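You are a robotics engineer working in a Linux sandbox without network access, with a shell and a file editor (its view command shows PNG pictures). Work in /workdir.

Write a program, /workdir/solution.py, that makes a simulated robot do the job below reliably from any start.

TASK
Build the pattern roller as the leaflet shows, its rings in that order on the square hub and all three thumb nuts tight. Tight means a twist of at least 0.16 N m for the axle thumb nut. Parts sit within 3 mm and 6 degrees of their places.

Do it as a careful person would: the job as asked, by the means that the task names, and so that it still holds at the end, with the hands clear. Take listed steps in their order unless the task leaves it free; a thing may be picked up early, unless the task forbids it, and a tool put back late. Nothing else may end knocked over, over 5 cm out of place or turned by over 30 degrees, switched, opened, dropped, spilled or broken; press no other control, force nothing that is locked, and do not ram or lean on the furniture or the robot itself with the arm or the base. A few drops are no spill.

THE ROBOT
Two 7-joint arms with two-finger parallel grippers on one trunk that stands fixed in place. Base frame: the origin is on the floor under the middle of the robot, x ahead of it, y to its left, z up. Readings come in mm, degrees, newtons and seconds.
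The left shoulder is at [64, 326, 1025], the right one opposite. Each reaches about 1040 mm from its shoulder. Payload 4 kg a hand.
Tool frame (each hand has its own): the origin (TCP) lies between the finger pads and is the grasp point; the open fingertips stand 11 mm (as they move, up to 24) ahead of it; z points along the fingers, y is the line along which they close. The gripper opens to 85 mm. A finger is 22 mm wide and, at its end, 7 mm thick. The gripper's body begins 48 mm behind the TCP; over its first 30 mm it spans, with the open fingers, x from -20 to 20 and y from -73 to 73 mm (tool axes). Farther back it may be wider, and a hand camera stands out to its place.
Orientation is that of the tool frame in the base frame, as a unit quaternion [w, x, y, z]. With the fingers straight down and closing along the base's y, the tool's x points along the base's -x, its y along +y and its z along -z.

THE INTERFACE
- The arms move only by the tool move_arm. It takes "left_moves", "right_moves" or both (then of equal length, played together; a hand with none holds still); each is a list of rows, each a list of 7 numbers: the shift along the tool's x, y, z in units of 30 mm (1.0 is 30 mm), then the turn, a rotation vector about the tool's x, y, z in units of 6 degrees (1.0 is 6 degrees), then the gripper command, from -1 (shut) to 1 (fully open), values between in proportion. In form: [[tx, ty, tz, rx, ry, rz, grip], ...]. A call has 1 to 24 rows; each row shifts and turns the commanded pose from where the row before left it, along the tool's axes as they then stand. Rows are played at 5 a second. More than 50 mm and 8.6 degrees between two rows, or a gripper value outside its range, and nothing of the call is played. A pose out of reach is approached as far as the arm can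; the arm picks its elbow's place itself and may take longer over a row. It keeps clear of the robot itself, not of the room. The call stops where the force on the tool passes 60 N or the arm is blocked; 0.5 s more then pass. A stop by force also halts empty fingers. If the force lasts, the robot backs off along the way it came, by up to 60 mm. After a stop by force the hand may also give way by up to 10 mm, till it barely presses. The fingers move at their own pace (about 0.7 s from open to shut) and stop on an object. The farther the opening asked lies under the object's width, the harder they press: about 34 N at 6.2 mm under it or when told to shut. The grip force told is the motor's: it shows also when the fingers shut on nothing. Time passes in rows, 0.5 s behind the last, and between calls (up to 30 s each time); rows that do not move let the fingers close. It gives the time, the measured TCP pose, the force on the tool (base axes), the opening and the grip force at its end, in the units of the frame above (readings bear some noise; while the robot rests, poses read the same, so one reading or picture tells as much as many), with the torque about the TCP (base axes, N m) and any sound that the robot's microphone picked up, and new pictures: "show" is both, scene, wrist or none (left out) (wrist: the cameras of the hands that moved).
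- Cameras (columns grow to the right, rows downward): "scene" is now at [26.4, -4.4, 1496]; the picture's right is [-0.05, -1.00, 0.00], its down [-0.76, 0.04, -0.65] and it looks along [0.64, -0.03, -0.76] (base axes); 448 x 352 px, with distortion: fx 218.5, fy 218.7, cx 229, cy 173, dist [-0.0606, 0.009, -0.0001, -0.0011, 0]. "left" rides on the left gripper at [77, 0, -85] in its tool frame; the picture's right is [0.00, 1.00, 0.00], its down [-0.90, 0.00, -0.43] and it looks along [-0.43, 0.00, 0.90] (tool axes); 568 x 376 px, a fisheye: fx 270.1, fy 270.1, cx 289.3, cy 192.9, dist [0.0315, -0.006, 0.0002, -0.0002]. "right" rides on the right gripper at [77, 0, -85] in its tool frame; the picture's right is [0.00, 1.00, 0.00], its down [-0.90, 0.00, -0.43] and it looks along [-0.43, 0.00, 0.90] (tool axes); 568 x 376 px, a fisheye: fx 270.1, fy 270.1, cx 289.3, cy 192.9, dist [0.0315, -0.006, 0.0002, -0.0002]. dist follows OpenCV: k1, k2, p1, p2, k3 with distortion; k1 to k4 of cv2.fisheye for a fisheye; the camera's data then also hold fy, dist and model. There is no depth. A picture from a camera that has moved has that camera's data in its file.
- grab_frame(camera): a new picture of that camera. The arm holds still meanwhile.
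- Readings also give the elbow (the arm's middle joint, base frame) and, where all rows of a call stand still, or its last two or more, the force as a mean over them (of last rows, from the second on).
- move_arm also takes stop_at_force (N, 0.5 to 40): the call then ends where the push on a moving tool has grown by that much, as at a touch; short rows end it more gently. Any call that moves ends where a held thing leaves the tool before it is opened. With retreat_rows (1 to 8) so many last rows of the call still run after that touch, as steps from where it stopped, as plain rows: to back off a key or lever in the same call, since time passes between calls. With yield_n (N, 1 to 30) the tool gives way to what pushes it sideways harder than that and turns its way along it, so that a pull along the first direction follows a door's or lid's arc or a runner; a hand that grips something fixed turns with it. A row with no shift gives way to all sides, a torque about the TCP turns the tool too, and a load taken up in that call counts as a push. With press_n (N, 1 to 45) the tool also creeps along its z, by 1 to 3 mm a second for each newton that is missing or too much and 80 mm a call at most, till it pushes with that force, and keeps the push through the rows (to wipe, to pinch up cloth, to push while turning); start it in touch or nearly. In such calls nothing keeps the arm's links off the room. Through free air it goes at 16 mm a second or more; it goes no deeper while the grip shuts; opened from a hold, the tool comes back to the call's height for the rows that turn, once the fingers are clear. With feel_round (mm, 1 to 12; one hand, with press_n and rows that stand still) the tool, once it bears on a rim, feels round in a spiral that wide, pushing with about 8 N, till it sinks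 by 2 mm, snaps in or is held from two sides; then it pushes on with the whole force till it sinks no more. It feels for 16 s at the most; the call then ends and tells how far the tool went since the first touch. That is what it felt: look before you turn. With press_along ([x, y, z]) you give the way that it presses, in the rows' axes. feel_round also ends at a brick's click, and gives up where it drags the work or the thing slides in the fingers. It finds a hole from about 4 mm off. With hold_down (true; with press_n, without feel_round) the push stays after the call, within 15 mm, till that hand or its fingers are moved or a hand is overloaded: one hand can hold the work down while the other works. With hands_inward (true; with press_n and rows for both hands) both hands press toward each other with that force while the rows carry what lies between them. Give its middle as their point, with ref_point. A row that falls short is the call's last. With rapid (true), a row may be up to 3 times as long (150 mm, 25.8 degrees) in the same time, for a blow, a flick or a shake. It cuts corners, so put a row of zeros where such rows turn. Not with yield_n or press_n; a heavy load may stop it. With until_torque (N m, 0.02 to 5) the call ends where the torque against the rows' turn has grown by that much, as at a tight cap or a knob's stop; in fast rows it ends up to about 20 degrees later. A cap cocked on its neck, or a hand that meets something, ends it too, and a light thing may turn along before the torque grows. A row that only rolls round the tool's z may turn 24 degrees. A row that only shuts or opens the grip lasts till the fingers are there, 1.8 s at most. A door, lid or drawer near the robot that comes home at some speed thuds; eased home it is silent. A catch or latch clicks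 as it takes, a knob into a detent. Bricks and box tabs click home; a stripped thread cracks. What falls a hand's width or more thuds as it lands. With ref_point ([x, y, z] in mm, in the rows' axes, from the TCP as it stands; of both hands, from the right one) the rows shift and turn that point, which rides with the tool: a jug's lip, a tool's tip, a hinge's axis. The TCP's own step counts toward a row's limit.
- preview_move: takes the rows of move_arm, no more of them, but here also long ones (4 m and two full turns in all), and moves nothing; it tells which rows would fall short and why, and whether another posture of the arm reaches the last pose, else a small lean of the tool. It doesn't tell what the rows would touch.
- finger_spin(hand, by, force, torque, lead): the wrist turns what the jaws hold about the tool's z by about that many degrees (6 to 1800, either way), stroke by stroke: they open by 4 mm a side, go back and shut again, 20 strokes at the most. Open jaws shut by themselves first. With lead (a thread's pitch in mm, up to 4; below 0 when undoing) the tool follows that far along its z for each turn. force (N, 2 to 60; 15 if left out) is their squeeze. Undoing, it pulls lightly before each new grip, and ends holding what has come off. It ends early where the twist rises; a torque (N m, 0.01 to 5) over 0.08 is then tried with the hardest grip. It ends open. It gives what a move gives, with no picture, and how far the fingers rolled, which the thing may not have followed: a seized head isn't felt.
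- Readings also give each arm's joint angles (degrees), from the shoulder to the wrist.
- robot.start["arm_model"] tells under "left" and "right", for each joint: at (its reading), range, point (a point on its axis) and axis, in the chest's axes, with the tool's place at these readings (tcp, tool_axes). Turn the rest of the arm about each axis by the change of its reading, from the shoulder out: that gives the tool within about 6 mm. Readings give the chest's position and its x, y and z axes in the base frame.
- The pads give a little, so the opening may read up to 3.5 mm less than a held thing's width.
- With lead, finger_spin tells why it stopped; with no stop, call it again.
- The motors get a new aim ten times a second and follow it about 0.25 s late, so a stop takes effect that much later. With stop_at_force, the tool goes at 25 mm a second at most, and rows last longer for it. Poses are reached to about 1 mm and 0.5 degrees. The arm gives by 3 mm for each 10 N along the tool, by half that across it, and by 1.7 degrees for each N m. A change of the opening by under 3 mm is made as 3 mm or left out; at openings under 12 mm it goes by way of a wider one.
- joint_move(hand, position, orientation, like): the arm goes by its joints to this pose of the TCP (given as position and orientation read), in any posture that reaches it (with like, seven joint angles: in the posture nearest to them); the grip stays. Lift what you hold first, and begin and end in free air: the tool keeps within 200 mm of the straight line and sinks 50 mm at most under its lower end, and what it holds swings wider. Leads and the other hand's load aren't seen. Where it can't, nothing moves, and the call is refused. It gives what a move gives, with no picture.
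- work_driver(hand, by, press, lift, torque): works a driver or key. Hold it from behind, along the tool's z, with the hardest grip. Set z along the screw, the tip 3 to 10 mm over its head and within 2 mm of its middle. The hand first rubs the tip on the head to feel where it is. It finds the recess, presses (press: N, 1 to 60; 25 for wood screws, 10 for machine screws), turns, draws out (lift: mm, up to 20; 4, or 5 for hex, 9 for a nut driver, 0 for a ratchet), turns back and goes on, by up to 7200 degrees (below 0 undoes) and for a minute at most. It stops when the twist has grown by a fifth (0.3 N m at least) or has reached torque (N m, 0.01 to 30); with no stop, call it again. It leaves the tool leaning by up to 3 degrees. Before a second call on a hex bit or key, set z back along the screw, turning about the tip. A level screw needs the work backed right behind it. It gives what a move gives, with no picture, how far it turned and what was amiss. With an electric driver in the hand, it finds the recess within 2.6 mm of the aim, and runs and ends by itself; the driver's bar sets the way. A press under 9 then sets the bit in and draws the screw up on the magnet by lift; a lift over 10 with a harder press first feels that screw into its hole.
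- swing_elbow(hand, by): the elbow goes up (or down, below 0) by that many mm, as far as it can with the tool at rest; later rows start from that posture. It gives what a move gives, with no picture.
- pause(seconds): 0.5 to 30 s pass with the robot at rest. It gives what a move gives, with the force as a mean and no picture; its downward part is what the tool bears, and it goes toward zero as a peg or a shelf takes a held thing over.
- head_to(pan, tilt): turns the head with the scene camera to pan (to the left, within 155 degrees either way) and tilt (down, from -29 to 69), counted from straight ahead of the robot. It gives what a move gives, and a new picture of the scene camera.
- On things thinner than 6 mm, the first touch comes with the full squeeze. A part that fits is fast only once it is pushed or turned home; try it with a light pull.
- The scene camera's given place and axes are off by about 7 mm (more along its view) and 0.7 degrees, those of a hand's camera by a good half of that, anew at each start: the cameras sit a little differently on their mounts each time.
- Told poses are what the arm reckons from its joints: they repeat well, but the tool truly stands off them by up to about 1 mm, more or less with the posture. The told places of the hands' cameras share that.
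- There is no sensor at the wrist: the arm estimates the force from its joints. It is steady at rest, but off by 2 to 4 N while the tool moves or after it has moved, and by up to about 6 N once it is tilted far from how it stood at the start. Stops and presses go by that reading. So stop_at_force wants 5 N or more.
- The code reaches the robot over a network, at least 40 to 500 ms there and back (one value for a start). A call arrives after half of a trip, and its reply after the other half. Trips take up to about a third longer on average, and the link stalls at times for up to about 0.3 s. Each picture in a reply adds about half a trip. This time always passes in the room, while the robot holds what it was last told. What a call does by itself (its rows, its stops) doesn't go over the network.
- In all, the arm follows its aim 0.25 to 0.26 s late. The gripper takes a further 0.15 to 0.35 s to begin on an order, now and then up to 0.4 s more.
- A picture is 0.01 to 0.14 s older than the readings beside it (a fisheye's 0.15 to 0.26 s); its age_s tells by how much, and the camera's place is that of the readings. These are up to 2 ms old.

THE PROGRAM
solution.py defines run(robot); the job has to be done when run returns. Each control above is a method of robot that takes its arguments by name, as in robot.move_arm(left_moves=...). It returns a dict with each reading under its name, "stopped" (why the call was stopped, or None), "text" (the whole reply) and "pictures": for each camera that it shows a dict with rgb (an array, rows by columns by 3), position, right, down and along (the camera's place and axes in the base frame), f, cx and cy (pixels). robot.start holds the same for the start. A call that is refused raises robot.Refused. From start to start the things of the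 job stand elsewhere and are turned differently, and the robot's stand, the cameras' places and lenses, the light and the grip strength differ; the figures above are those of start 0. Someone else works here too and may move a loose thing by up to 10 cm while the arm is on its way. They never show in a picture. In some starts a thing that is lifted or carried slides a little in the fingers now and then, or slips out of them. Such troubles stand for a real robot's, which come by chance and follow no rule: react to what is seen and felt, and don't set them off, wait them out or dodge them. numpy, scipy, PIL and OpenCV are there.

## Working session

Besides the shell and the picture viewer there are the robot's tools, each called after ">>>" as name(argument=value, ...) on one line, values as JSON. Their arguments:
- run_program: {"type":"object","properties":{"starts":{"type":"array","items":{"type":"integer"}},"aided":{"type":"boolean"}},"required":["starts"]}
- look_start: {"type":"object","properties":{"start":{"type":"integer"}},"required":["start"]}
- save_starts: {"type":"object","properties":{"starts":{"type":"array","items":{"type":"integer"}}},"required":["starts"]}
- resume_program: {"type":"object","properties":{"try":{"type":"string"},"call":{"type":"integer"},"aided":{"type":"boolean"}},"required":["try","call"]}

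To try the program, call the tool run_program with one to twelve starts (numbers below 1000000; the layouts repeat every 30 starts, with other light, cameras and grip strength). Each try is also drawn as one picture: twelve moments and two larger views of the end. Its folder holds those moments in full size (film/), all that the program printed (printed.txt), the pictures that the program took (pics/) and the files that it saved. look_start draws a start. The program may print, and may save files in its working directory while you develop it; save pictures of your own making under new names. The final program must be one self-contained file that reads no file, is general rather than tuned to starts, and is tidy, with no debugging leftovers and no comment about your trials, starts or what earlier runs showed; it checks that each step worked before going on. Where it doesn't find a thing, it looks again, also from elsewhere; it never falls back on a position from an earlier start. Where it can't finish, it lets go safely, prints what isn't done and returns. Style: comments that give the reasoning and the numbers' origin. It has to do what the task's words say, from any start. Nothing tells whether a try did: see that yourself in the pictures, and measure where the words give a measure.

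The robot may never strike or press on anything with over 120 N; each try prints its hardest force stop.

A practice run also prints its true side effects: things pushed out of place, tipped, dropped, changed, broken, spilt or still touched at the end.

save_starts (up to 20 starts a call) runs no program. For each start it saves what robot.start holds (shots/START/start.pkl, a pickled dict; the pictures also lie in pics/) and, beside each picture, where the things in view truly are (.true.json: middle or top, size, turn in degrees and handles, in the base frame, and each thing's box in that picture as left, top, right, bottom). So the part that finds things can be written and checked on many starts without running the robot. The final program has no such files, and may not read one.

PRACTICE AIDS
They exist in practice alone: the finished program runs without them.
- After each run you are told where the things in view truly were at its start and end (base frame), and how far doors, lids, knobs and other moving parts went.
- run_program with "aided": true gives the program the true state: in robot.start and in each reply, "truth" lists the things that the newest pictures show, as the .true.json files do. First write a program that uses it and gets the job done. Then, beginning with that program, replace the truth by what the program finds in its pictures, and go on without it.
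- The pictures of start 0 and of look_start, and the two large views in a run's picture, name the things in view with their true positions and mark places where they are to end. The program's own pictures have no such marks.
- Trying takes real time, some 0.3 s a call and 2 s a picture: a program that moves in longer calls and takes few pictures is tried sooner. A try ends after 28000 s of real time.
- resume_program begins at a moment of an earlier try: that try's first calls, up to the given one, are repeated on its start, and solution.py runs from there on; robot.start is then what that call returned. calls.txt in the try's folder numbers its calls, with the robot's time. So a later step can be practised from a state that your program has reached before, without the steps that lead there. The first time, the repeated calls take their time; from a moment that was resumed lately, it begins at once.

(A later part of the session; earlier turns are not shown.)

```bash
cd /workdir && cat src/20_cam.py src/22_calib.py src/24_boards.py
```

```text
# ---------------------------------------------------------------- hand cameras

class View:
    """One fisheye picture with the camera's pose (x right, y down, z along).

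    told is the pose as the robot reckons it; mount is how the camera really sits off that.
    """

    def __init__(self, picture, gap, mount):
        self.rgb = np.asarray(picture["rgb"], np.float32)
        self.f = np.array([picture["f"], picture.get("fy", picture["f"])], float)
        self.centre = np.array([picture["cx"], picture["cy"]], float)
        self.dist = np.asarray(picture["dist"], float)
        u, _, v = np.linalg.svd(np.array([picture["right"], picture["down"], picture["along"]], float).T)
        self.told = pose(picture["position"], u @ v)
        self.smooth = cv2.GaussianBlur(self.rgb, (0, 0), 0.7)
        self.gap = gap
        self.remount(mount)

    def place(self, camera):
        self.pose, self.eye, self.back = camera, camera[:3, 3], inv(camera)

    def remount(self, mount):
        """Sets the camera's pose, and marks the pixels that are inside the lens's circle and beside the fingers."""
        self.place(self.told @ mount)
        free = np.zeros(self.rgb.shape[:2], np.uint8)
        cv2.circle(free, tuple(int(c) for c in self.centre), int(1.06 * self.f[0]), 1, -1)
        for solid in hand_solids(round(self.gap))[:11]:
            outline = self.pixels_of(apply(inv(CAMERA @ mount), solid.skin))
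            cv2.fillConvexPoly(free, cv2.convexHull(np.round(outline).astype(np.int32)), 0)
        free[:3] = free[-3:] = free[:, :3] = free[:, -3:] = 0
        self.free = cv2.erode(free, np.ones((3, 3), np.uint8)) > 0

    def stretch(self, angle):
        return 1 + np.polyval(np.r_[self.dist[3::-1], 0.0], angle * angle)

    def pixels_of(self, local):
        r = np.hypot(local[..., 0], local[..., 1]) + 1e-9
        angle = np.arctan2(r, local[..., 2])
        return self.centre + self.f * local[..., :2] * (angle * self.stretch(angle) / r)[..., None]

    def pixels(self, points):
        return self.pixels_of(apply(self.back, points))

    def rays(self, pixels):
        xy = (np.asarray(pixels, float) - self.centre) / self.f
        r = np.hypot(xy[..., 0], xy[..., 1]) + 1e-9
        angle = r
        for _ in range(6):
            angle = r / self.stretch(angle)
        local = np.concatenate([xy * (np.sin(angle) / r)[..., None], np.cos(angle)[..., None]], -1)
        return local @ self.pose[:3, :3].T

    def on_level(self, pixels, z):
        rays = self.rays(pixels)
        return self.eye + rays * ((z - self.eye[2]) / np.minimum(rays[..., 2:], -1e-3))

    @cached_property
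    def edge_maps(self):
        """For eight directions across an edge: how clearly one runs there, from 0 to 1."""
        dx, dy = (cv2.Sobel(self.smooth, -1, a, 1 - a, scale=1 / 8) for a in (1, 0))
        change = [np.linalg.norm(np.cos(a) * dx + np.sin(a) * dy, axis=2) for a in np.arange(8) * np.pi / 8]
        # Grain gives about 1.5 grey levels a pixel.
        clear = [np.maximum(change[k] - change[k - 4] - 1.5, 0) for k in range(8)]
        return np.array([cv2.GaussianBlur(c / (c + 4), (0, 0), 1.6) for c in clear], np.float32)

    def coloured(self, kind):
        tint = tints(self.smooth, self.white)
        return np.all((tint > kind.low) & (tint < kind.high), -1).astype(np.float32)

    def shows(self, pixels):
        return self.free.take(self.cells(pixels))

    def cells(self, pixels):
        rows, columns = self.free.shape
        return (np.clip(pixels[..., 1] + 0.5, 0, rows - 1).astype(int) * columns
                + np.clip(pixels[..., 0] + 0.5, 0, columns - 1).astype(int))


def sample(image, pixels):
    grid = np.asarray(pixels, np.float32).reshape(len(pixels), -1, 2)
    values = cv2.remap(image, grid, None, cv2.INTER_LINEAR, borderMode=cv2.BORDER_REPLICATE)
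    return values.reshape(pixels.shape[:-1] + image.shape[2:])


def edge_points(view, shape, relative, covers=()):
    """The shape's visible edge points, their pixels and their normals in the picture.

    relative is the shape's pose in the camera's frame; covers are (shape, pose) pairs, likewise.
    """
    index = shape.seen(inv(relative)[:3, 3])
    local = apply(relative, shape.points[index])
    pixels = view.pixels_of(local)
    along = view.pixels_of(local + 0.1 * shape.tangents[index] @ relative[:3, :3].T) - pixels
    length = np.linalg.norm(along, axis=1)
    # Edges that run nearly along the line of sight have no usable direction.
    keep = view.shows(pixels) & (length * np.linalg.norm(local, axis=1) > 0.03 * view.f[0])
    for other, place in covers:
        back = inv(place)
        keep &= ~other.hides(back[:3, 3], apply(back, local), 1.0)
    normals = along[keep][:, ::-1] * [1, -1] / length[keep, None]
    return index[keep], pixels[keep], normals


def edge_profile(view, pixels, normals, reach):
    """Colour change per pixel across each edge, at half-pixel steps within the reach."""
    steps = np.arange(-2 * round(reach) - 2, 2 * round(reach) + 3) * 0.5
    along = normals[:, ::-1] * [1, -1]
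    line = pixels[:, None] + steps[:, None] * normals[:, None]
    colour = sum(sample(view.smooth, line + k * along[:, None]) for k in (-1, 0, 1)) / 3
    return steps[1:-1], np.linalg.norm(colour[:, 2:] - colour[:, :-2], axis=2)


def find_edges(view, pixels, normals, reach):
    """Offset and strength of the most likely picture edge across each model edge point."""
    steps, change = edge_profile(view, pixels, normals, reach)
    middle = change[:, 1:-1]
    peak = (middle >= change[:, :-2]) & (middle > change[:, 2:])
    merit = peak * np.sqrt(middle) * np.exp(-0.5 * (steps[1:-1] / (0.7 * reach)) ** 2)
    best = merit.argmax(1) + 1
    rows = np.arange(len(best))
    a, b, c = change[rows, best - 1], change[rows, best], change[rows, best + 1]
    offset = steps[best] + 0.25 * np.clip((a - c) / np.minimum(a - 2 * b + c, -1e-6), -1, 1)
    return offset, np.where(merit.max(1) > 0, b, 0.0)


def fit_edges(layout, spread, reaches=(6, 4, 3, 2, 2), start=None):
    """Gauss-Newton fit of parameters x so that model edges lie on picture edges.

    layout(x) lists (view, shape, pose in the camera's frame, covers); spread is each parameter's
    prior standard deviation about zero. Returns x and its covariance.
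    """
    spread = np.asarray(spread, float)
    x = np.zeros(len(spread)) if start is None else np.array(start, float)
    information = np.diag(spread ** -2.0)
    for reach in reaches:
        now = layout(x)
        nudged = [layout(x + 0.01 * e) for e in np.eye(len(x))]
        slopes, offsets, weights = [], [], []
        for k, (view, shape, relative, covers) in enumerate(now):
            index, pixels, normals = edge_points(view, shape, relative, covers)
            if len(index) < 4:
                continue
            offset, strength = find_edges(view, pixels, normals, reach)
            moved = view.pixels_of(np.array([apply(n[k][2], n[k][1].points[index]) for n in nudged]))
            slopes.append(np.sum((moved - pixels) * normals, 2).T / 0.01)
            offsets.append(offset)
            # Grain alone gives changes of 2 to 3 grey levels a pixel; real edges count fully from 15.
            weights.append(np.clip((strength - 3) / 12, 0, 1))
        if not slopes:
            break
        J, r, w = np.vstack(slopes), np.concatenate(offsets), np.concatenate(weights)
        step = np.zeros(len(x))
        for width in np.geomspace(0.6 * reach, 0.2 * reach, 5):
            robust = w / (1 + ((r - J @ step) / width) ** 2) ** 2
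            information = (J.T * robust) @ J + np.diag(spread ** -2.0)
            step = np.linalg.solve(information, J.T @ (robust * r) - x / spread ** 2)
        x = x + step
    return x, np.linalg.inv(information)


def nudge(x):
    """A small motion: three shifts and a rotation vector."""
    return pose(x[:3], turn(x[3:6]))


def fit_pose(views, shape, rough, spread, covers=(), reaches=(6, 4, 3, 2, 2), axes=None):
    """The shape's pose that suits the pictures' edges, near the rough one.

    spread tells how far it may be off: along three axes (mm) and round them (degrees). These are
    the axes of the given pose, or else the base's through the shape's middle.
    """
    axes = pose(apply(rough, shape.middle)) if axes is None else axes
    free = np.flatnonzero(spread)

    def moved(x):
        change = np.zeros(6)
        change[free] = x
        return axes @ nudge(change) @ inv(axes) @ rough

    hidden = [[(other, view.back @ place) for other, place in covers] for view in views]

    def layout(x):
        place = moved(x)
        return [(view, shape, view.back @ place, cover) for view, cover in zip(views, hidden)]

    return moved(fit_edges(layout, np.array(spread, float)[free], reaches)[0])


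# ---------------------------------------------------------------- the table from above

# Maps of the table have one cell a millimetre: rows go along x and columns along y, from this corner.
MAP_CORNER, MAP_SIZE = np.array([430.0, -720.0]), (600, 1440)


def map_cells(points):
    cells = np.clip(np.round(points[..., :2] - MAP_CORNER), 0, np.array(MAP_SIZE) - 1).astype(int)
    return cells[..., 0], cells[..., 1]


def lookup(table_map, points):
    return table_map[map_cells(points)]


def from_above(view, z):
    """The picture laid out on the level z, and where it has something to show."""
    x, y = np.meshgrid(*(c + 4 * np.arange(n // 4) + 1.5 for c, n in zip(MAP_CORNER, MAP_SIZE)), indexing="ij")
    points = np.dstack([x, y, np.full(x.shape, z)])
    pixels = view.pixels(points)
    # Beyond 520 mm a pixel covers more than 2 x 4 mm of the table.
    valid = view.shows(pixels) & (np.linalg.norm(points - view.eye, axis=2) < 520)
    pixels = cv2.resize(pixels.astype(np.float32), MAP_SIZE[::-1])
    valid = cv2.resize(valid.astype(np.float32), MAP_SIZE[::-1]) > 0.99
    return cv2.remap(view.rgb, pixels, None, cv2.INTER_CUBIC).clip(0, 255), valid


def tints(rgb, reference=(0.0, 0.0, 0.0)):
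    """Logarithms of red over green, blue over green and green: shade and exposure change only the last."""
    r, g, b = np.moveaxis(np.log(rgb + 8.0), -1, 0)
    return np.stack([r - g, b - g, g], -1) - np.asarray(reference, np.float32)


def table_tint(views):
    """The table's grey-green as this camera gives it: the commonest nearly grey colour on the table's level."""
    seen = np.vstack([tints(rgb[::4, ::4][valid[::4, ::4]]) for rgb, valid in (from_above(v, TABLE) for v in views)])
    tint = np.array([-0.06, -0.04, 5.1])
    for width in (0.14, 0.1, 0.07, 0.05):
        tint = np.median(seen[np.all(np.abs(seen - tint) < [width, width, 0.7], 1)], 0)
    return tint


def disc(diameter):
    return cv2.getStructuringElement(cv2.MORPH_ELLIPSE, (diameter, diameter))


def track_stains(views):
    """Follows paint stains on the table from picture to picture: rows of stain, picture, column and row."""
    maps = []
    for view in views:
        rgb, valid = from_above(view, TABLE)
        tint = tints(cv2.GaussianBlur(rgb, (0, 0), 0.8), view.white)
        bare = np.all(np.abs(tint) < [0.07, 0.07, 0.35], -1).astype(np.uint8)
        bare = cv2.erode(cv2.morphologyEx(bare, cv2.MORPH_CLOSE, disc(13)) & valid, disc(27), borderValue=0)
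        maps.append((tint[..., 2] - cv2.GaussianBlur(tint[..., 2], (0, 0), 6), bare))
    rows, stain = [], 0
    for detail, bare in maps:
        bare[:30] = bare[-30:] = bare[:, :30] = bare[:, -30:] = 0
    for detail, bare in maps:
        corners = cv2.goodFeaturesToTrack(detail, 40, 0.01, 14, mask=bare, blockSize=9)
        for x, y in [] if corners is None else corners[:, 0].astype(int):
            found = []
            for number, (other, valid) in enumerate(maps):
                match = cv2.matchTemplate(other[y - 22:y + 23, x - 22:x + 23], detail[y - 10:y + 11, x - 10:x + 11],
                                          cv2.TM_CCOEFF_NORMED)
                _, best, _, (a, b) = cv2.minMaxLoc(match)
                if valid[y, x] and best > 0.88 and 0 < a < 24 and 0 < b < 24:
                    fine = [0.5 * (m[0] - m[2]) / min(m[0] - 2 * m[1] + m[2], -1e-6)
                            for m in (match[b - 1:b + 2, a], match[b, a - 1:a + 2])]
                    place = MAP_CORNER + [y + b - 12, x + a - 12] + fine
                    found.append([stain, number, *views[number].pixels(np.r_[place, TABLE])])
            if len(found) >= 3:
                rows, stain = rows + found, stain + 1
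    return np.array(rows).reshape(-1, 4)


def calibrate(views):
    """Finds how the camera sits on its mount: it must put each stain on one spot of the table in all pictures.

    The mount is off by some millimetres and tenths of a degree. Each told pose adds an error of its
    own (0.3 mm, 0.04 degrees), which is estimated along with it so that it does not bend the result.
    """
    spread = np.r_[3, 3, 6, 0.6, 0.6, 0.6, np.tile([0.3, 0.3, 0.3, 0.04, 0.04, 0.04], len(views))]
    x = np.zeros(len(spread))
    for _ in range(2):
        rows = track_stains(views)
        stain, number = rows[:, :2].astype(int).T
        places, slopes = np.zeros((len(rows), 2)), np.zeros((len(rows), 2, len(x)))
        for k, view in enumerate(views):
            pixels, here, spots = rows[number == k, 2:], view.pose, []
            for change in np.vstack([np.zeros(6), 0.01 * np.eye(6)]):
                view.place(here @ nudge(change))
                spots.append(view.on_level(pixels, TABLE)[:, :2])
            view.place(here)
            places[number == k] = spots[0]
            slope = np.stack(spots[1:], -1) / 0.01 - spots[0][..., None] / 0.01
            slopes[number == k, :, :6] = slopes[number == k, :, 6 * k + 6:6 * k + 12] = slope
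        step, together = np.zeros(len(x)), stain[:, None] == stain
        weight = np.ones(len(rows))
        for width in (3, 1.5, 0.8, 0.5, 0.4, 0.4):
            centring = np.eye(len(rows)) - together * weight / (together @ weight)[:, None]
            r, J = centring @ places, np.tensordot(centring, slopes, 1)
            # Matches are good to about 0.25 mm.
            weighted = J * weight[:, None, None] / 0.25 ** 2
            information = np.einsum("nia,nib->ab", weighted, J) + np.diag(spread ** -2.0)
            step = -np.linalg.solve(information, np.einsum("nia,ni->a", weighted, r) + x / spread ** 2)
            weight = 1e-6 + 1 / (1 + np.sum((r + J @ step) ** 2, 1) / width ** 2) ** 2
        x = x + step
        for k, view in enumerate(views):
            view.remount(nudge(x[:6] + x[6 * k + 6:6 * k + 12]))
    return nudge(x[:6])


def share_map(views, z, test):
    """In cells of 4 mm on the level z: the share of the pictures whose tint there passes the test."""
    passed, count = np.zeros((2, *MAP_SIZE), np.float32)
    for view in views:
        rgb, valid = from_above(view, z)
        passed += valid & test(*np.moveaxis(tints(rgb, view.white), -1, 0))
        count += valid
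    return cv2.resize(passed / np.maximum(count, 1), None, fx=0.25, fy=0.25, interpolation=cv2.INTER_AREA)


def best_outline(shares, outside, region):
    """Pose and score of an outline that has the colour just within it and not just outside.

    outside(points) is the distance from the outline; region(x, y) tells where its origin may be.
    """
    cells = np.dstack(np.meshgrid(np.arange(-240, 241, 4.0), np.arange(-240, 241, 4.0), indexing="ij"))
    x, y = np.meshgrid(*(c + 4 * np.arange(n) + 1.5 for c, n in zip(MAP_CORNER, shares.shape)), indexing="ij")
    found = []
    for yaw in range(-24, 25, 2):
        distance = outside(cells @ turn(yaw * EZ)[:2, :2])
        within, without = (distance < 0) & (distance > -40), (distance > 0) & (distance < 16)
        score = region(x, y) * cv2.filter2D(shares, -1, within / within.sum() - without / without.sum(),
                                            borderType=cv2.BORDER_CONSTANT)
        best = score.argmax()
        found.append((pose([x.flat[best], y.flat[best], TABLE], turn(yaw * EZ)), score.flat[best]))
    return max(found, key=lambda entry: entry[1])


def find_boards(views):
    """Poses of the two tan boards, the left one first."""
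    tan = share_map(views, BOARD, lambda red, blue, _: (red - blue > 0.27) & (red > 0.1) & (blue < -0.14))
    boards = []
    for side in (1, -1):
        rough, score = best_outline(tan, lambda p: (np.abs(p) - BOARD_SIZE / 2).max(-1), lambda x, y: y * side > 0)
        if score < 0.3:
            raise Trouble("a board wasn't found")
        boards.append(fit_pose(views, SHAPES["board"], rough, (5, 5, 0, 0, 0, 3)))
    return boards


def find_leaflet(views, boards):
    """The middle of the leaflet's foot, which stands behind the boards and hides the table from there on."""
    covered = share_map(views, TABLE, lambda red, blue, light: (light > 0.2) | (np.hypot(red, blue) > 0.13))
    middle = (boards[0][:3, 3] + boards[1][:3, 3]) / 2
    return best_outline(covered, lambda p: np.where(p[..., 0] > 40, np.inf, np.maximum(-p[..., 0], np.abs(p[..., 1]) - 205)),
                        lambda x, y: (x > middle[0] + 170) & (np.abs(y - middle[1]) < 300))[0]
```

```bash
cd /workdir && cat src/26_find.py src/30_arm.py src/32_bench.py
```

```text
# ---------------------------------------------------------------- finding the parts

SURE, DOUBTFUL = 0.68, 0.48


class Part:
    def __init__(self, kind, place, score=1.0):
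        self.kind, self.pose, self.score = kind, place, score

    @property
    def middle(self):
        return apply(self.pose, self.kind.shape.middle)

    @property
    def skin(self):
        return apply(self.pose, self.kind.shape.skin)

    def overlaps(self, other):
        inside = other.kind.shape.distance(apply(inv(other.pose) @ self.pose, self.kind.shape.core)) < 0
        return inside.mean() > 0.15


def ground(boards, points, grown=0.0):
    """The height of the table or the board under each point."""
    level = np.full(points.shape[:-1], TABLE)
    for board in boards:
        local = (points[..., :2] - board[:2, 3]) @ board[:2, :2]
        level[np.all(np.abs(local) < BOARD_SIZE / 2 + grown, -1)] = BOARD
    return level


def attitudes(kind, tilt):
    """Turns of a part with its axis at this tilt, so close together that its rim moves 7 mm between them."""
    count = int(np.ceil(2 * np.pi * kind.shape.radius / 7))
    if tilt % 180 == 0:
        yaws = np.linspace(0, 360 / kind.fold, min(count // kind.fold, 3 if kind.fold > 1 else 48),
                           endpoint=False) if kind.fold else [0]
    else:
        sweep = 180 if tilt == 90 and kind.flips and kind.fold != 1 else 360
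        yaws = np.linspace(0, sweep, max(6, int(count * np.sin(np.radians(tilt)) * sweep / 360)), endpoint=False)
    return [turn(yaw * EZ) @ turn(tilt * EX) for yaw in yaws]


def best_views(views, point, count):
    """The nearest pictures that show the point and 25 mm round it, and then those that show a part of that."""
    around = point + np.c_[circle(25, sides=8), np.zeros(8)]
    shown = [view.shows(view.pixels(around)).mean() for view in views]
    order = np.argsort([norm(view.eye - point) / (share + 1e-3) for view, share in zip(views, shown)])
    return [views[k] for k in order[:count] if shown[k] > 0.3]


def likely_cells(views, kind, cells):
    """Of the cells (x, y, ground level), those over which the pictures have the part's colour and some edges."""
    width = min(kind.shape.radius, 22) * 0.6
    colour, edges, count = np.zeros((3, len(cells)))
    points = cells + min(kind.height, 40) / 2 * EZ
    for view in views:
        distance = np.linalg.norm(points - view.eye, axis=1)
        index = view.cells(view.pixels(points))
        weight = view.free.take(index) * (distance < 560) / distance ** 2
        blur = width * view.f[0] / (view.eye[2] - TABLE)
        colour += weight * cv2.GaussianBlur(view.coloured(kind), (0, 0), blur).take(index)
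        edges += weight * cv2.GaussianBlur(view.edge_maps.max(0), (0, 0), blur).take(index)
        count += weight
    return cells[(colour > 0.16 * count) & (edges > 0.09 * count)]


def rough_places(views, kind, tilts, cells, boards):
    """Tries the part in each attitude with its middle over each cell; gives the scores and poses, best first.

    The cells are taken in tiles of 48 mm, within which the part shows the same edges and
    its picture moves in proportion.
    """
    shape, found = kind.shape, []
    turns = [R for tilt in tilts for R in attitudes(kind, tilt)]
    tiles, tile_of = np.unique(cells[:, :2] // 48, axis=0, return_inverse=True)
    for number in range(len(tiles)):
        here = cells[tile_of.ravel() == number]
        centre = here.mean(0)
        chosen = best_views(views, centre + 10 * EZ, 4)
        for R in turns if chosen else ():
            corners = (shape.corners - shape.middle) @ R.T
            feet = corners[np.argsort(corners[:, 2])[:len(corners) // 2:4]]
            rest = (ground(boards, here[:, None] + feet, -3.0) - feet[:, 2]).max(1)
            # The plate lies on rails, 8 mm above its board.
            middles = np.vstack([np.c_[here[:, :2], rest + lift] for lift in ((0, 8) if kind.name == "plate" else (0,))])
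            place = pose(middles.mean(0) - R @ shape.middle, R)
            total, count = np.zeros((2, len(middles)))
            for view in chosen:
                index = shape.seen_from(apply(inv(place), view.eye))
                points = apply(place, shape.points[index])
                steps = np.concatenate([np.zeros((1, len(index), 3)), np.eye(3)[:, None] + 0 * points,
                                        [shape.tangents[index] @ R.T]])
                pixels = view.pixels(points + steps)
                slopes, pixels = pixels[1:] - pixels[0], pixels[0]
                way = np.round(np.arctan2(slopes[3, :, 0], -slopes[3, :, 1]) * 8 / np.pi).astype(int) % 8
                index = view.cells(pixels + np.tensordot(middles - middles.mean(0), slopes[:3], 1))
                shown = view.free.take(index)
                total += (view.edge_maps.take(index + way * view.free.size) * shown).mean(1)
                count += shown.mean(1)
            score = total / (count + 0.3)
            found.append((score.max(), shift(*(middles[score.argmax()] - middles.mean(0))) @ place))
    return sorted(found, key=lambda entry: -entry[0])


def agreement(views, kind, place, covers=()):
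    """How well the pictures bear the part out: the shares of its edges and of its colour that are there."""
    shape, edges, colour = kind.shape, [], []
    for view in views:
        index, pixels, normals = edge_points(view, shape, view.back @ place,
                                             [(other, view.back @ at) for other, at in covers])
        if len(index) < 12:
            continue
        offset, strength = find_edges(view, pixels, normals, 2)
        edges.append(np.clip((strength - 3) / 7, 0, 1) * np.exp(-0.5 * (offset / 0.8) ** 2))
        inner = view.pixels(apply(place, shape.core))
        tint = tints(sample(view.smooth, inner), view.white)
        colour.append(np.all((tint > kind.low) & (tint < kind.high), 1)[view.shows(inner)])
    if not edges:
        return 0.0, 0.0
    return np.concatenate(edges).mean(), np.r_[np.concatenate(colour), 0].mean()


def settle(views, kind, place, covers=(), spread=(4, 4, 4, 10, 10, 10)):
    """The part's pose from a rough one. A square bore may be turned any way, so that is searched between two fits."""
    if kind.name == "frame":
        spread = (*spread[:2], 0.5, 0, 0, spread[5])
    place = fit_pose(views, kind.shape, place, spread, covers, (7, 5, 3))
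    if kind.fold == 4:
        place = max((place @ spin(a) for a in range(0, 90, 15)), key=lambda p: agreement(views, kind, p, covers)[0])
    return fit_pose(views, kind.shape, place, spread, covers, (4, 3, 2, 2))


def table_cells(boards, middle=(730, 0), reach=(260, 640)):
    """Places 4 mm apart where a part may lie, each with the level of the ground there."""
    x, y = (np.arange(m - r, m + r + 1, 4.0) for m, r in zip(middle, reach))
    cells = np.dstack(np.meshgrid(x, y, [0.0])).reshape(-1, 3)
    cells[:, 2] = ground(boards, cells)
    return cells


def score_of(views, kind, place, covers=()):
    """From 0 to 1: right poses get 0.6 or more, wrong ones seldom over 0.5."""
    edges, colour = agreement(views, kind, place, covers)
    return edges * min(1.0, 0.4 + colour)


def covers_of(parts, point):
    """The parts that stand near enough to the point to hide something there."""
    return [(part.kind.shape, part.pose) for part in parts if norm(part.middle - point) < part.kind.shape.radius + 90]


def judged(views, kind, place, others, **options):
    """The part fitted near a rough pose, with a score from 0 to 1."""
    middle = apply(place, kind.shape.middle)
    views, covers = best_views(views, middle, 4), covers_of(others, middle)
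    place = settle(views, kind, place, covers, **options)
    return Part(kind, place, score_of(views, kind, place, covers))


def find_kind(views, kind, count, cells, boards, others):
    """Up to so many parts of one kind, beside the others that are known. Upright ones are sought first."""
    found, candidates = [], []
    cells = likely_cells(views, kind, cells)
    for tilt in kind.tilts:
        sure = [part for part in found if part.score > SURE]
        if len(sure) >= count:
            break
        for part in others + sure:
            cells = cells[part.kind.shape.distance(apply(inv(part.pose), cells + 4 * EZ)) > 6]
        # Each promising spot gets its three best attitudes fitted.
        spots = []
        for _, place in rough_places(views, kind, [tilt], cells, boards)[:40]:
            middle = apply(place, kind.shape.middle)
            near = [spot for spot in spots if norm(middle - spot[0]) < 15]
            if not near and len(spots) < count - len(sure) + 2:
                spots.append([middle, place])
            elif near and len(near[0]) < (4 if tilt % 180 and len(spots) < 3 else 2):
                near[0].append(place)
        candidates += [judged(views, kind, place, others + sure) for spot in spots for place in spot[1:]]
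        found = []
        for part in sorted(candidates, key=lambda part: -part.score):
            if not any(part.overlaps(other) or other.overlaps(part) for other in others + found):
                found.append(part)
    return [part for part in found if part.score > DOUBTFUL][:count]


def at_rest(part, boards):
    """The part's pose without the fit's small errors: it can't sink into the ground, nor stand nearly upright on it."""
    shape, place = part.kind.shape, part.pose
    level, axis = np.ptp(ground(boards, apply(place, shape.corners))) == 0, place[:3, 2]
    if angle_between(axis, np.sign(axis[2]) * EZ) < (5 if level else 3):
        place = about(part.middle, tip_onto(axis, np.sign(axis[2]) * EZ)) @ place
    points = apply(place, shape.skin)
    rise = (ground(boards, points, -2.0) - points[:, 2]).max()
    # What hangs higher than the fit's error rests on a peg, a rail or a post.
    return shift(z=rise * (rise > -1.8)) @ place


# ---------------------------------------------------------------- the arms

# Elbow up and wrist joints in mid-range, with the hand leaning out and its camera on top.
POSTURE = [0, 30, -10, 100, 10, 25, 0]
# Whatever travels stays above this height: the frame's threads, the tallest things there, end at 867.
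CLEAR = 882.0


def camera_at(place, azimuth, lean):
    """The tool's pose that puts its camera at this place."""
    return pose(place, leaning(azimuth, lean) @ CAMERA[:3, :3]) @ inv(CAMERA)


def at_height(tool, z):
    return shift(z=z - tool[2, 3]) @ tool


class Arm:
    """One arm. Each move counts from the last reading, so errors do not add up."""

    def __init__(self, robot, name):
        self.robot, self.name = robot, name
        self.side = 1 if name == "left" else -1
        self.shoulder = np.array([64.0, 326.0 * self.side, 1025.0])
        self.home = camera_at((570, 330 * self.side, 1080), 0, 30)
        self.mount, self.white = np.eye(4), None
        self.opening = 85.0
        self.load, self.in_hand, self.held_gap = None, np.eye(4), 0.0
        self.read(robot.start)

    def read(self, reply):
        w, x, y, z = reply[self.name + "_orientation"]
        self.pose = pose(reply[self.name + "_position"], Rotation.from_quat([x, y, z, w]).as_matrix())
        self.force = np.array(reply[self.name + "_ft_force"], float)
        self.torque = np.array(reply[self.name + "_ft_torque"], float)
        self.gap, self.squeeze = reply[self.name + "_finger_gap"], reply[self.name + "_grip_force"]
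        self.joints = np.array(reply[self.name + "_joint angles"], float)
        self.reply = reply

    def rows_through(self, poses, step, swing_step):
        rows, here = [], self.pose
        for there in poses:
            travel = there[:3, 3] - here[:3, 3]
            swing = turn_vector(here[:3, :3].T @ there[:3, :3])
            count = max(1, int(np.ceil(max(norm(travel) / step, norm(swing) / swing_step) - 1e-6)))
            for k in range(count):
                axes = here[:3, :3] @ turn(swing * k / count)
                rows.append([*(travel @ axes / count / 30), *(swing / count / 6), self.opening / 42.5 - 1])
            here = there
        return np.array(rows).tolist()

    def can(self, *poses):
        """Whether the arm gets through these poses without changing its posture."""
        rows = self.rows_through(poses, 400.0, 60.0)
        return "fall short" not in self.robot.preview_move(**{self.name + "_moves": rows})["text"]

    def move(self, *poses, step=40.0, picture=False, **options):
        """Goes through the poses in straight lines; tells whether it did so without a stop."""
        # The fisheye's picture is a quarter of a second old, so the hand first rests for two rows.
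        rows = self.rows_through(poses + poses[-1:] * 2 * picture, step, 8.0)
        while rows:
            part, rows = rows[:24], rows[24:]
            if picture and not rows:
                options["show"] = "wrist"
            self.read(self.robot.move_arm(**{self.name + "_moves": part}, **options))
            if self.reply["stopped"]:
                return False
        return True

    def go(self, *poses, **options):
        """A move through free air, which must arrive."""
        if not self.move(*poses, **options):
            raise Trouble(f"the {self.name} arm was stopped: {self.reply['stopped']}")
        error = inv(poses[-1]) @ self.pose
        if norm(error[:3, 3]) > 5 or norm(turn_vector(error[:3, :3])) > 3:
            raise Trouble(f"the {self.name} arm fell short")

    def jump(self, goal):
        """Goes by the joints, which unwinds the wrist."""
        x, y, z, w = Rotation.from_matrix(goal[:3, :3]).as_quat().tolist()
        self.read(self.robot.joint_move(hand=self.name, position=goal[:3, 3].tolist(), orientation=[w, x, y, z],
                                        like=POSTURE))

    def open_to(self, opening):
        self.opening = float(np.clip(opening, 0, 85))
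        self.move(self.pose)

    def holds(self):
        """Fingers that lose a hard part close further; those that lose the foam stay, but stop pressing."""
        return self.gap > self.held_gap - 3 and self.squeeze > 1

    def check_load(self):
        if not self.holds():
            raise Trouble(f"the {self.load.kind.name} has slipped out of the fingers")

    def view(self):
        reply = self.reply if self.name in self.reply.get("pictures", {}) else self.robot.grab_frame(camera=self.name)
        view = View(reply["pictures"][self.name], self.gap, self.mount)
        view.white = self.white
        return view

    def level(self, *poses):
        """The height of the TCP at which hand and load stay above CLEAR while they turn through these poses."""
        points = [solid.corners for solid in hand_solids(0)]
        if self.load:
            points.append(apply(self.in_hand, self.load.kind.shape.corners))
        turns = [a[:3, :3] @ turn(k / 6 * turn_vector(a[:3, :3].T @ b[:3, :3]))
                 for a, b in zip(poses, poses[1:]) for k in range(7)]
        return CLEAR - min((np.vstack(points) @ R[2]).min() for R in turns)

    def rise(self):
        level = self.level(self.pose, self.pose)
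        if self.pose[2, 3] < level - 3:
            self.go(at_height(self.pose, level))

    def low_route(self, goal, tops):
        """A way to the goal that keeps hand and load just above what stands there: what slips then falls least."""
        start, points = self.pose, np.vstack([solid.skin[::3] for solid in hand_solids(round(self.gap))[:14]])
        points = np.vstack([points, apply(self.in_hand, self.load.kind.shape.skin)])
        travel, swing = (goal - start)[:3, 3] * [1, 1, 0], turn_vector(start[:3, :3].T @ goal[:3, :3])
        count = int(max(norm(travel) / 25, norm(swing) / 6)) + 1
        route = [pose(start[:3, 3] + k * travel, start[:3, :3] @ turn(k * swing)) for k in np.linspace(0, 1, count + 1)]
        lifts = [(lookup(tops, at) + 14 - at[:, 2]).max() for at in (apply(tool, points) for tool in route)]
        # Each place is passed at the height that its neighbours need too, and a climb is never undone.
        lifts = np.maximum.accumulate([max(0, *lifts[max(k - 1, 0):k + 2]) for k in range(count + 1)])
        return [shift(z=lift) @ tool for lift, tool in zip(lifts, route)]

    def travel(self, goal, then=(), tops=None, **options):
        """Up, across and down to the goal, in a posture from which the poses after it can be reached too."""
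        for attempt in range(3):
            via = [self.home] if attempt == 1 else []
            level = self.level(self.pose, *via, goal)
            route = [at_height(p, max(level, p[2, 3])) for p in (self.pose, *via, goal)]
            if attempt == 0 and tops is not None:
                route = [at_height(p, min(p[2, 3], route[-1][2, 3])) for p in self.low_route(goal, tops)]
            if self.can(*route[:-1:len(route) // 12 + 1], route[-1], goal, *then):
                return self.go(*route, goal, **options)
            if attempt == 1:
                self.park()
                self.jump(pose(self.home[:3, 3] + 60 * EZ, goal[:3, :3]))
        raise Trouble(f"the {self.name} arm can't reach there")

    def park(self):
        """Goes home, out of the other arm's way, and unwinds the wrist if it has wound up."""
        self.rise()
        home = at_height(self.home, max(self.home[2, 3], self.level(self.pose, self.home)))
        if not self.can(home):
            self.move(pose(home[:3, 3] + 60 * EZ, self.pose[:3, :3]))
        elif self.move(home) and np.abs(self.joints[[4, 6]]).max() < 75:
            return
        self.jump(home)

    def strain(self, tools):
        """How awkward tool poses are for this arm; infinite where it can't hold them, there or at CLEAR above."""
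        tcp, along = tools[..., :3, 3], tools[..., :3, 2]
        wrist = tcp - WRIST * along - self.shoulder
        flat = np.linalg.norm(wrist[..., :2], axis=-1)
        near, far = np.hypot(flat, wrist[..., 2]), np.hypot(flat, wrist[..., 2] + CLEAR + 25 - tcp[..., 2])
        # The hand's roll from the pose with the camera on the far side; the last joint gives 175 degrees.
        side, out = tools[..., :2, 1], tcp[..., :2] - self.shoulder[:2]
        roll = np.abs(wrap(np.degrees(np.arctan2(side[..., 1], side[..., 0]) - np.arctan2(out[..., 1], out[..., 0])) + 90))
        cost = (roll / 100) ** 2 + (np.maximum(far - 650, 0) / 60) ** 2 + (np.maximum(380 - near, 0) / 80) ** 2
        # The other arm waits 330 mm out on its side. Stretched, an arm measures 733 mm to the wrist; folded, 245.
        across = -self.side * tcp[..., 1]
        possible = (far < 712) & (near > 300) & (roll < 140) & (along[..., 2] < -0.3) & (across < 170)
        return np.where(possible, cost + (np.maximum(across - 60, 0) / 80) ** 2, np.inf)


# ---------------------------------------------------------------- what is known of the bench

# Camera places, azimuths and leans of the left hand for a look over its half of the table; the right one mirrors them.
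SURVEY = (((600, 470, 1030), 15, 35), ((740, 400, 1030), 0, 40), ((760, 200, 1030), -20, 35),
          ((660, 40, 1030), -45, 35), ((520, 120, 1020), -10, 50), ((560, 260, 1020), -55, 55),
          ((570, 330, 1080), 0, 30))


class Bench:
    """The boards, the loose parts, and the frame with what has been fitted to it."""

    def __init__(self):
        self.boards, self.leaflet, self.frame = [], None, None
        self.loose, self.fitted = [], []
        self.built = KINDS["frame"]
        self.failed_grips = []

    def add(self, part):
        """Notes a part as fitted (its pose is on the frame), and makes one shape of all that is built."""
        self.fitted.append(part)
        solids = [solid.moved(part.pose) for part in self.fitted for solid in part.kind.shape.solids]
        self.built = Kind("frame", 1, (ANY,) * 3, (0,), 1, False, Shape(*SHAPES["frame"].solids, *solids))

    def parts(self):
        return self.loose + [self.frame] + [Part(part.kind, self.frame.pose @ part.pose) for part in self.fitted]

    def obstacles(self, but):
        """Points on everything that a hand could meet, but this part."""
        points = [part.skin for part in self.parts() if part is not but]
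        for board, fixtures in zip(self.boards, FIXTURES):
            points += [apply(board, fixtures.skin), apply(board, SHAPES["board"].points)]
        # The leaflet is 410 mm wide and leans back.
        across, up = np.meshgrid(np.arange(-216, 217, 12.0), np.arange(0, 330, 12.0))
        points.append(apply(self.leaflet, np.dstack([0.2 * up - 5, across, up]).reshape(-1, 3)))
        return np.vstack(points)

    def tops(self, but, grown=18):
        """A map of the greatest height within so many millimetres of each cell."""
        points, tops = self.obstacles(but), np.full(MAP_SIZE, BOARD, np.float32)
        np.maximum.at(tops, map_cells(points), points[:, 2])
        return cv2.dilate(tops, disc(2 * grown + 1))

    @property
    def edge(self):
        """The table ends 38 mm before the boards do."""
        return (self.boards[0][0, 3] + self.boards[1][0, 3] - BOARD_SIZE[0]) / 2 - 38

    def resting_places(self, part, turns, xs, ys, outline, room_wanted):
        """For each turn of the part: its poses on level, free ground with its middle on a grid, and how cramped each is.

        outline holds the points, in the part's frame, that need the room.
        """
        shape, spots = part.kind.shape, np.dstack(np.meshgrid(xs, ys, [0.0])).reshape(-1, 1, 3)
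        rooms = cv2.distanceTransform((self.tops(part, 0) < BOARD + 2).astype(np.uint8), cv2.DIST_L2, 5)
        for R in turns:
            feet = spots + (shape.corners - shape.middle) @ R.T
            low, high = ground(self.boards, feet, -8).min(1), ground(self.boards, feet, 8).max(1)
            room = lookup(rooms, spots + (outline - shape.middle) @ R.T).min(1)
            places = np.tile(pose(R=R), (len(spots), 1, 1))
            places[:, :3, 3] = spots[:, 0] - R @ shape.middle + np.outer(low - feet[0, :, 2].min(), EZ)
            free = (low == high) & (room > 12) & (feet[..., 0].min(1) > self.edge + 20)
            yield places[free], 3 * np.maximum(0, 1 - room[free] / room_wanted) ** 2
```

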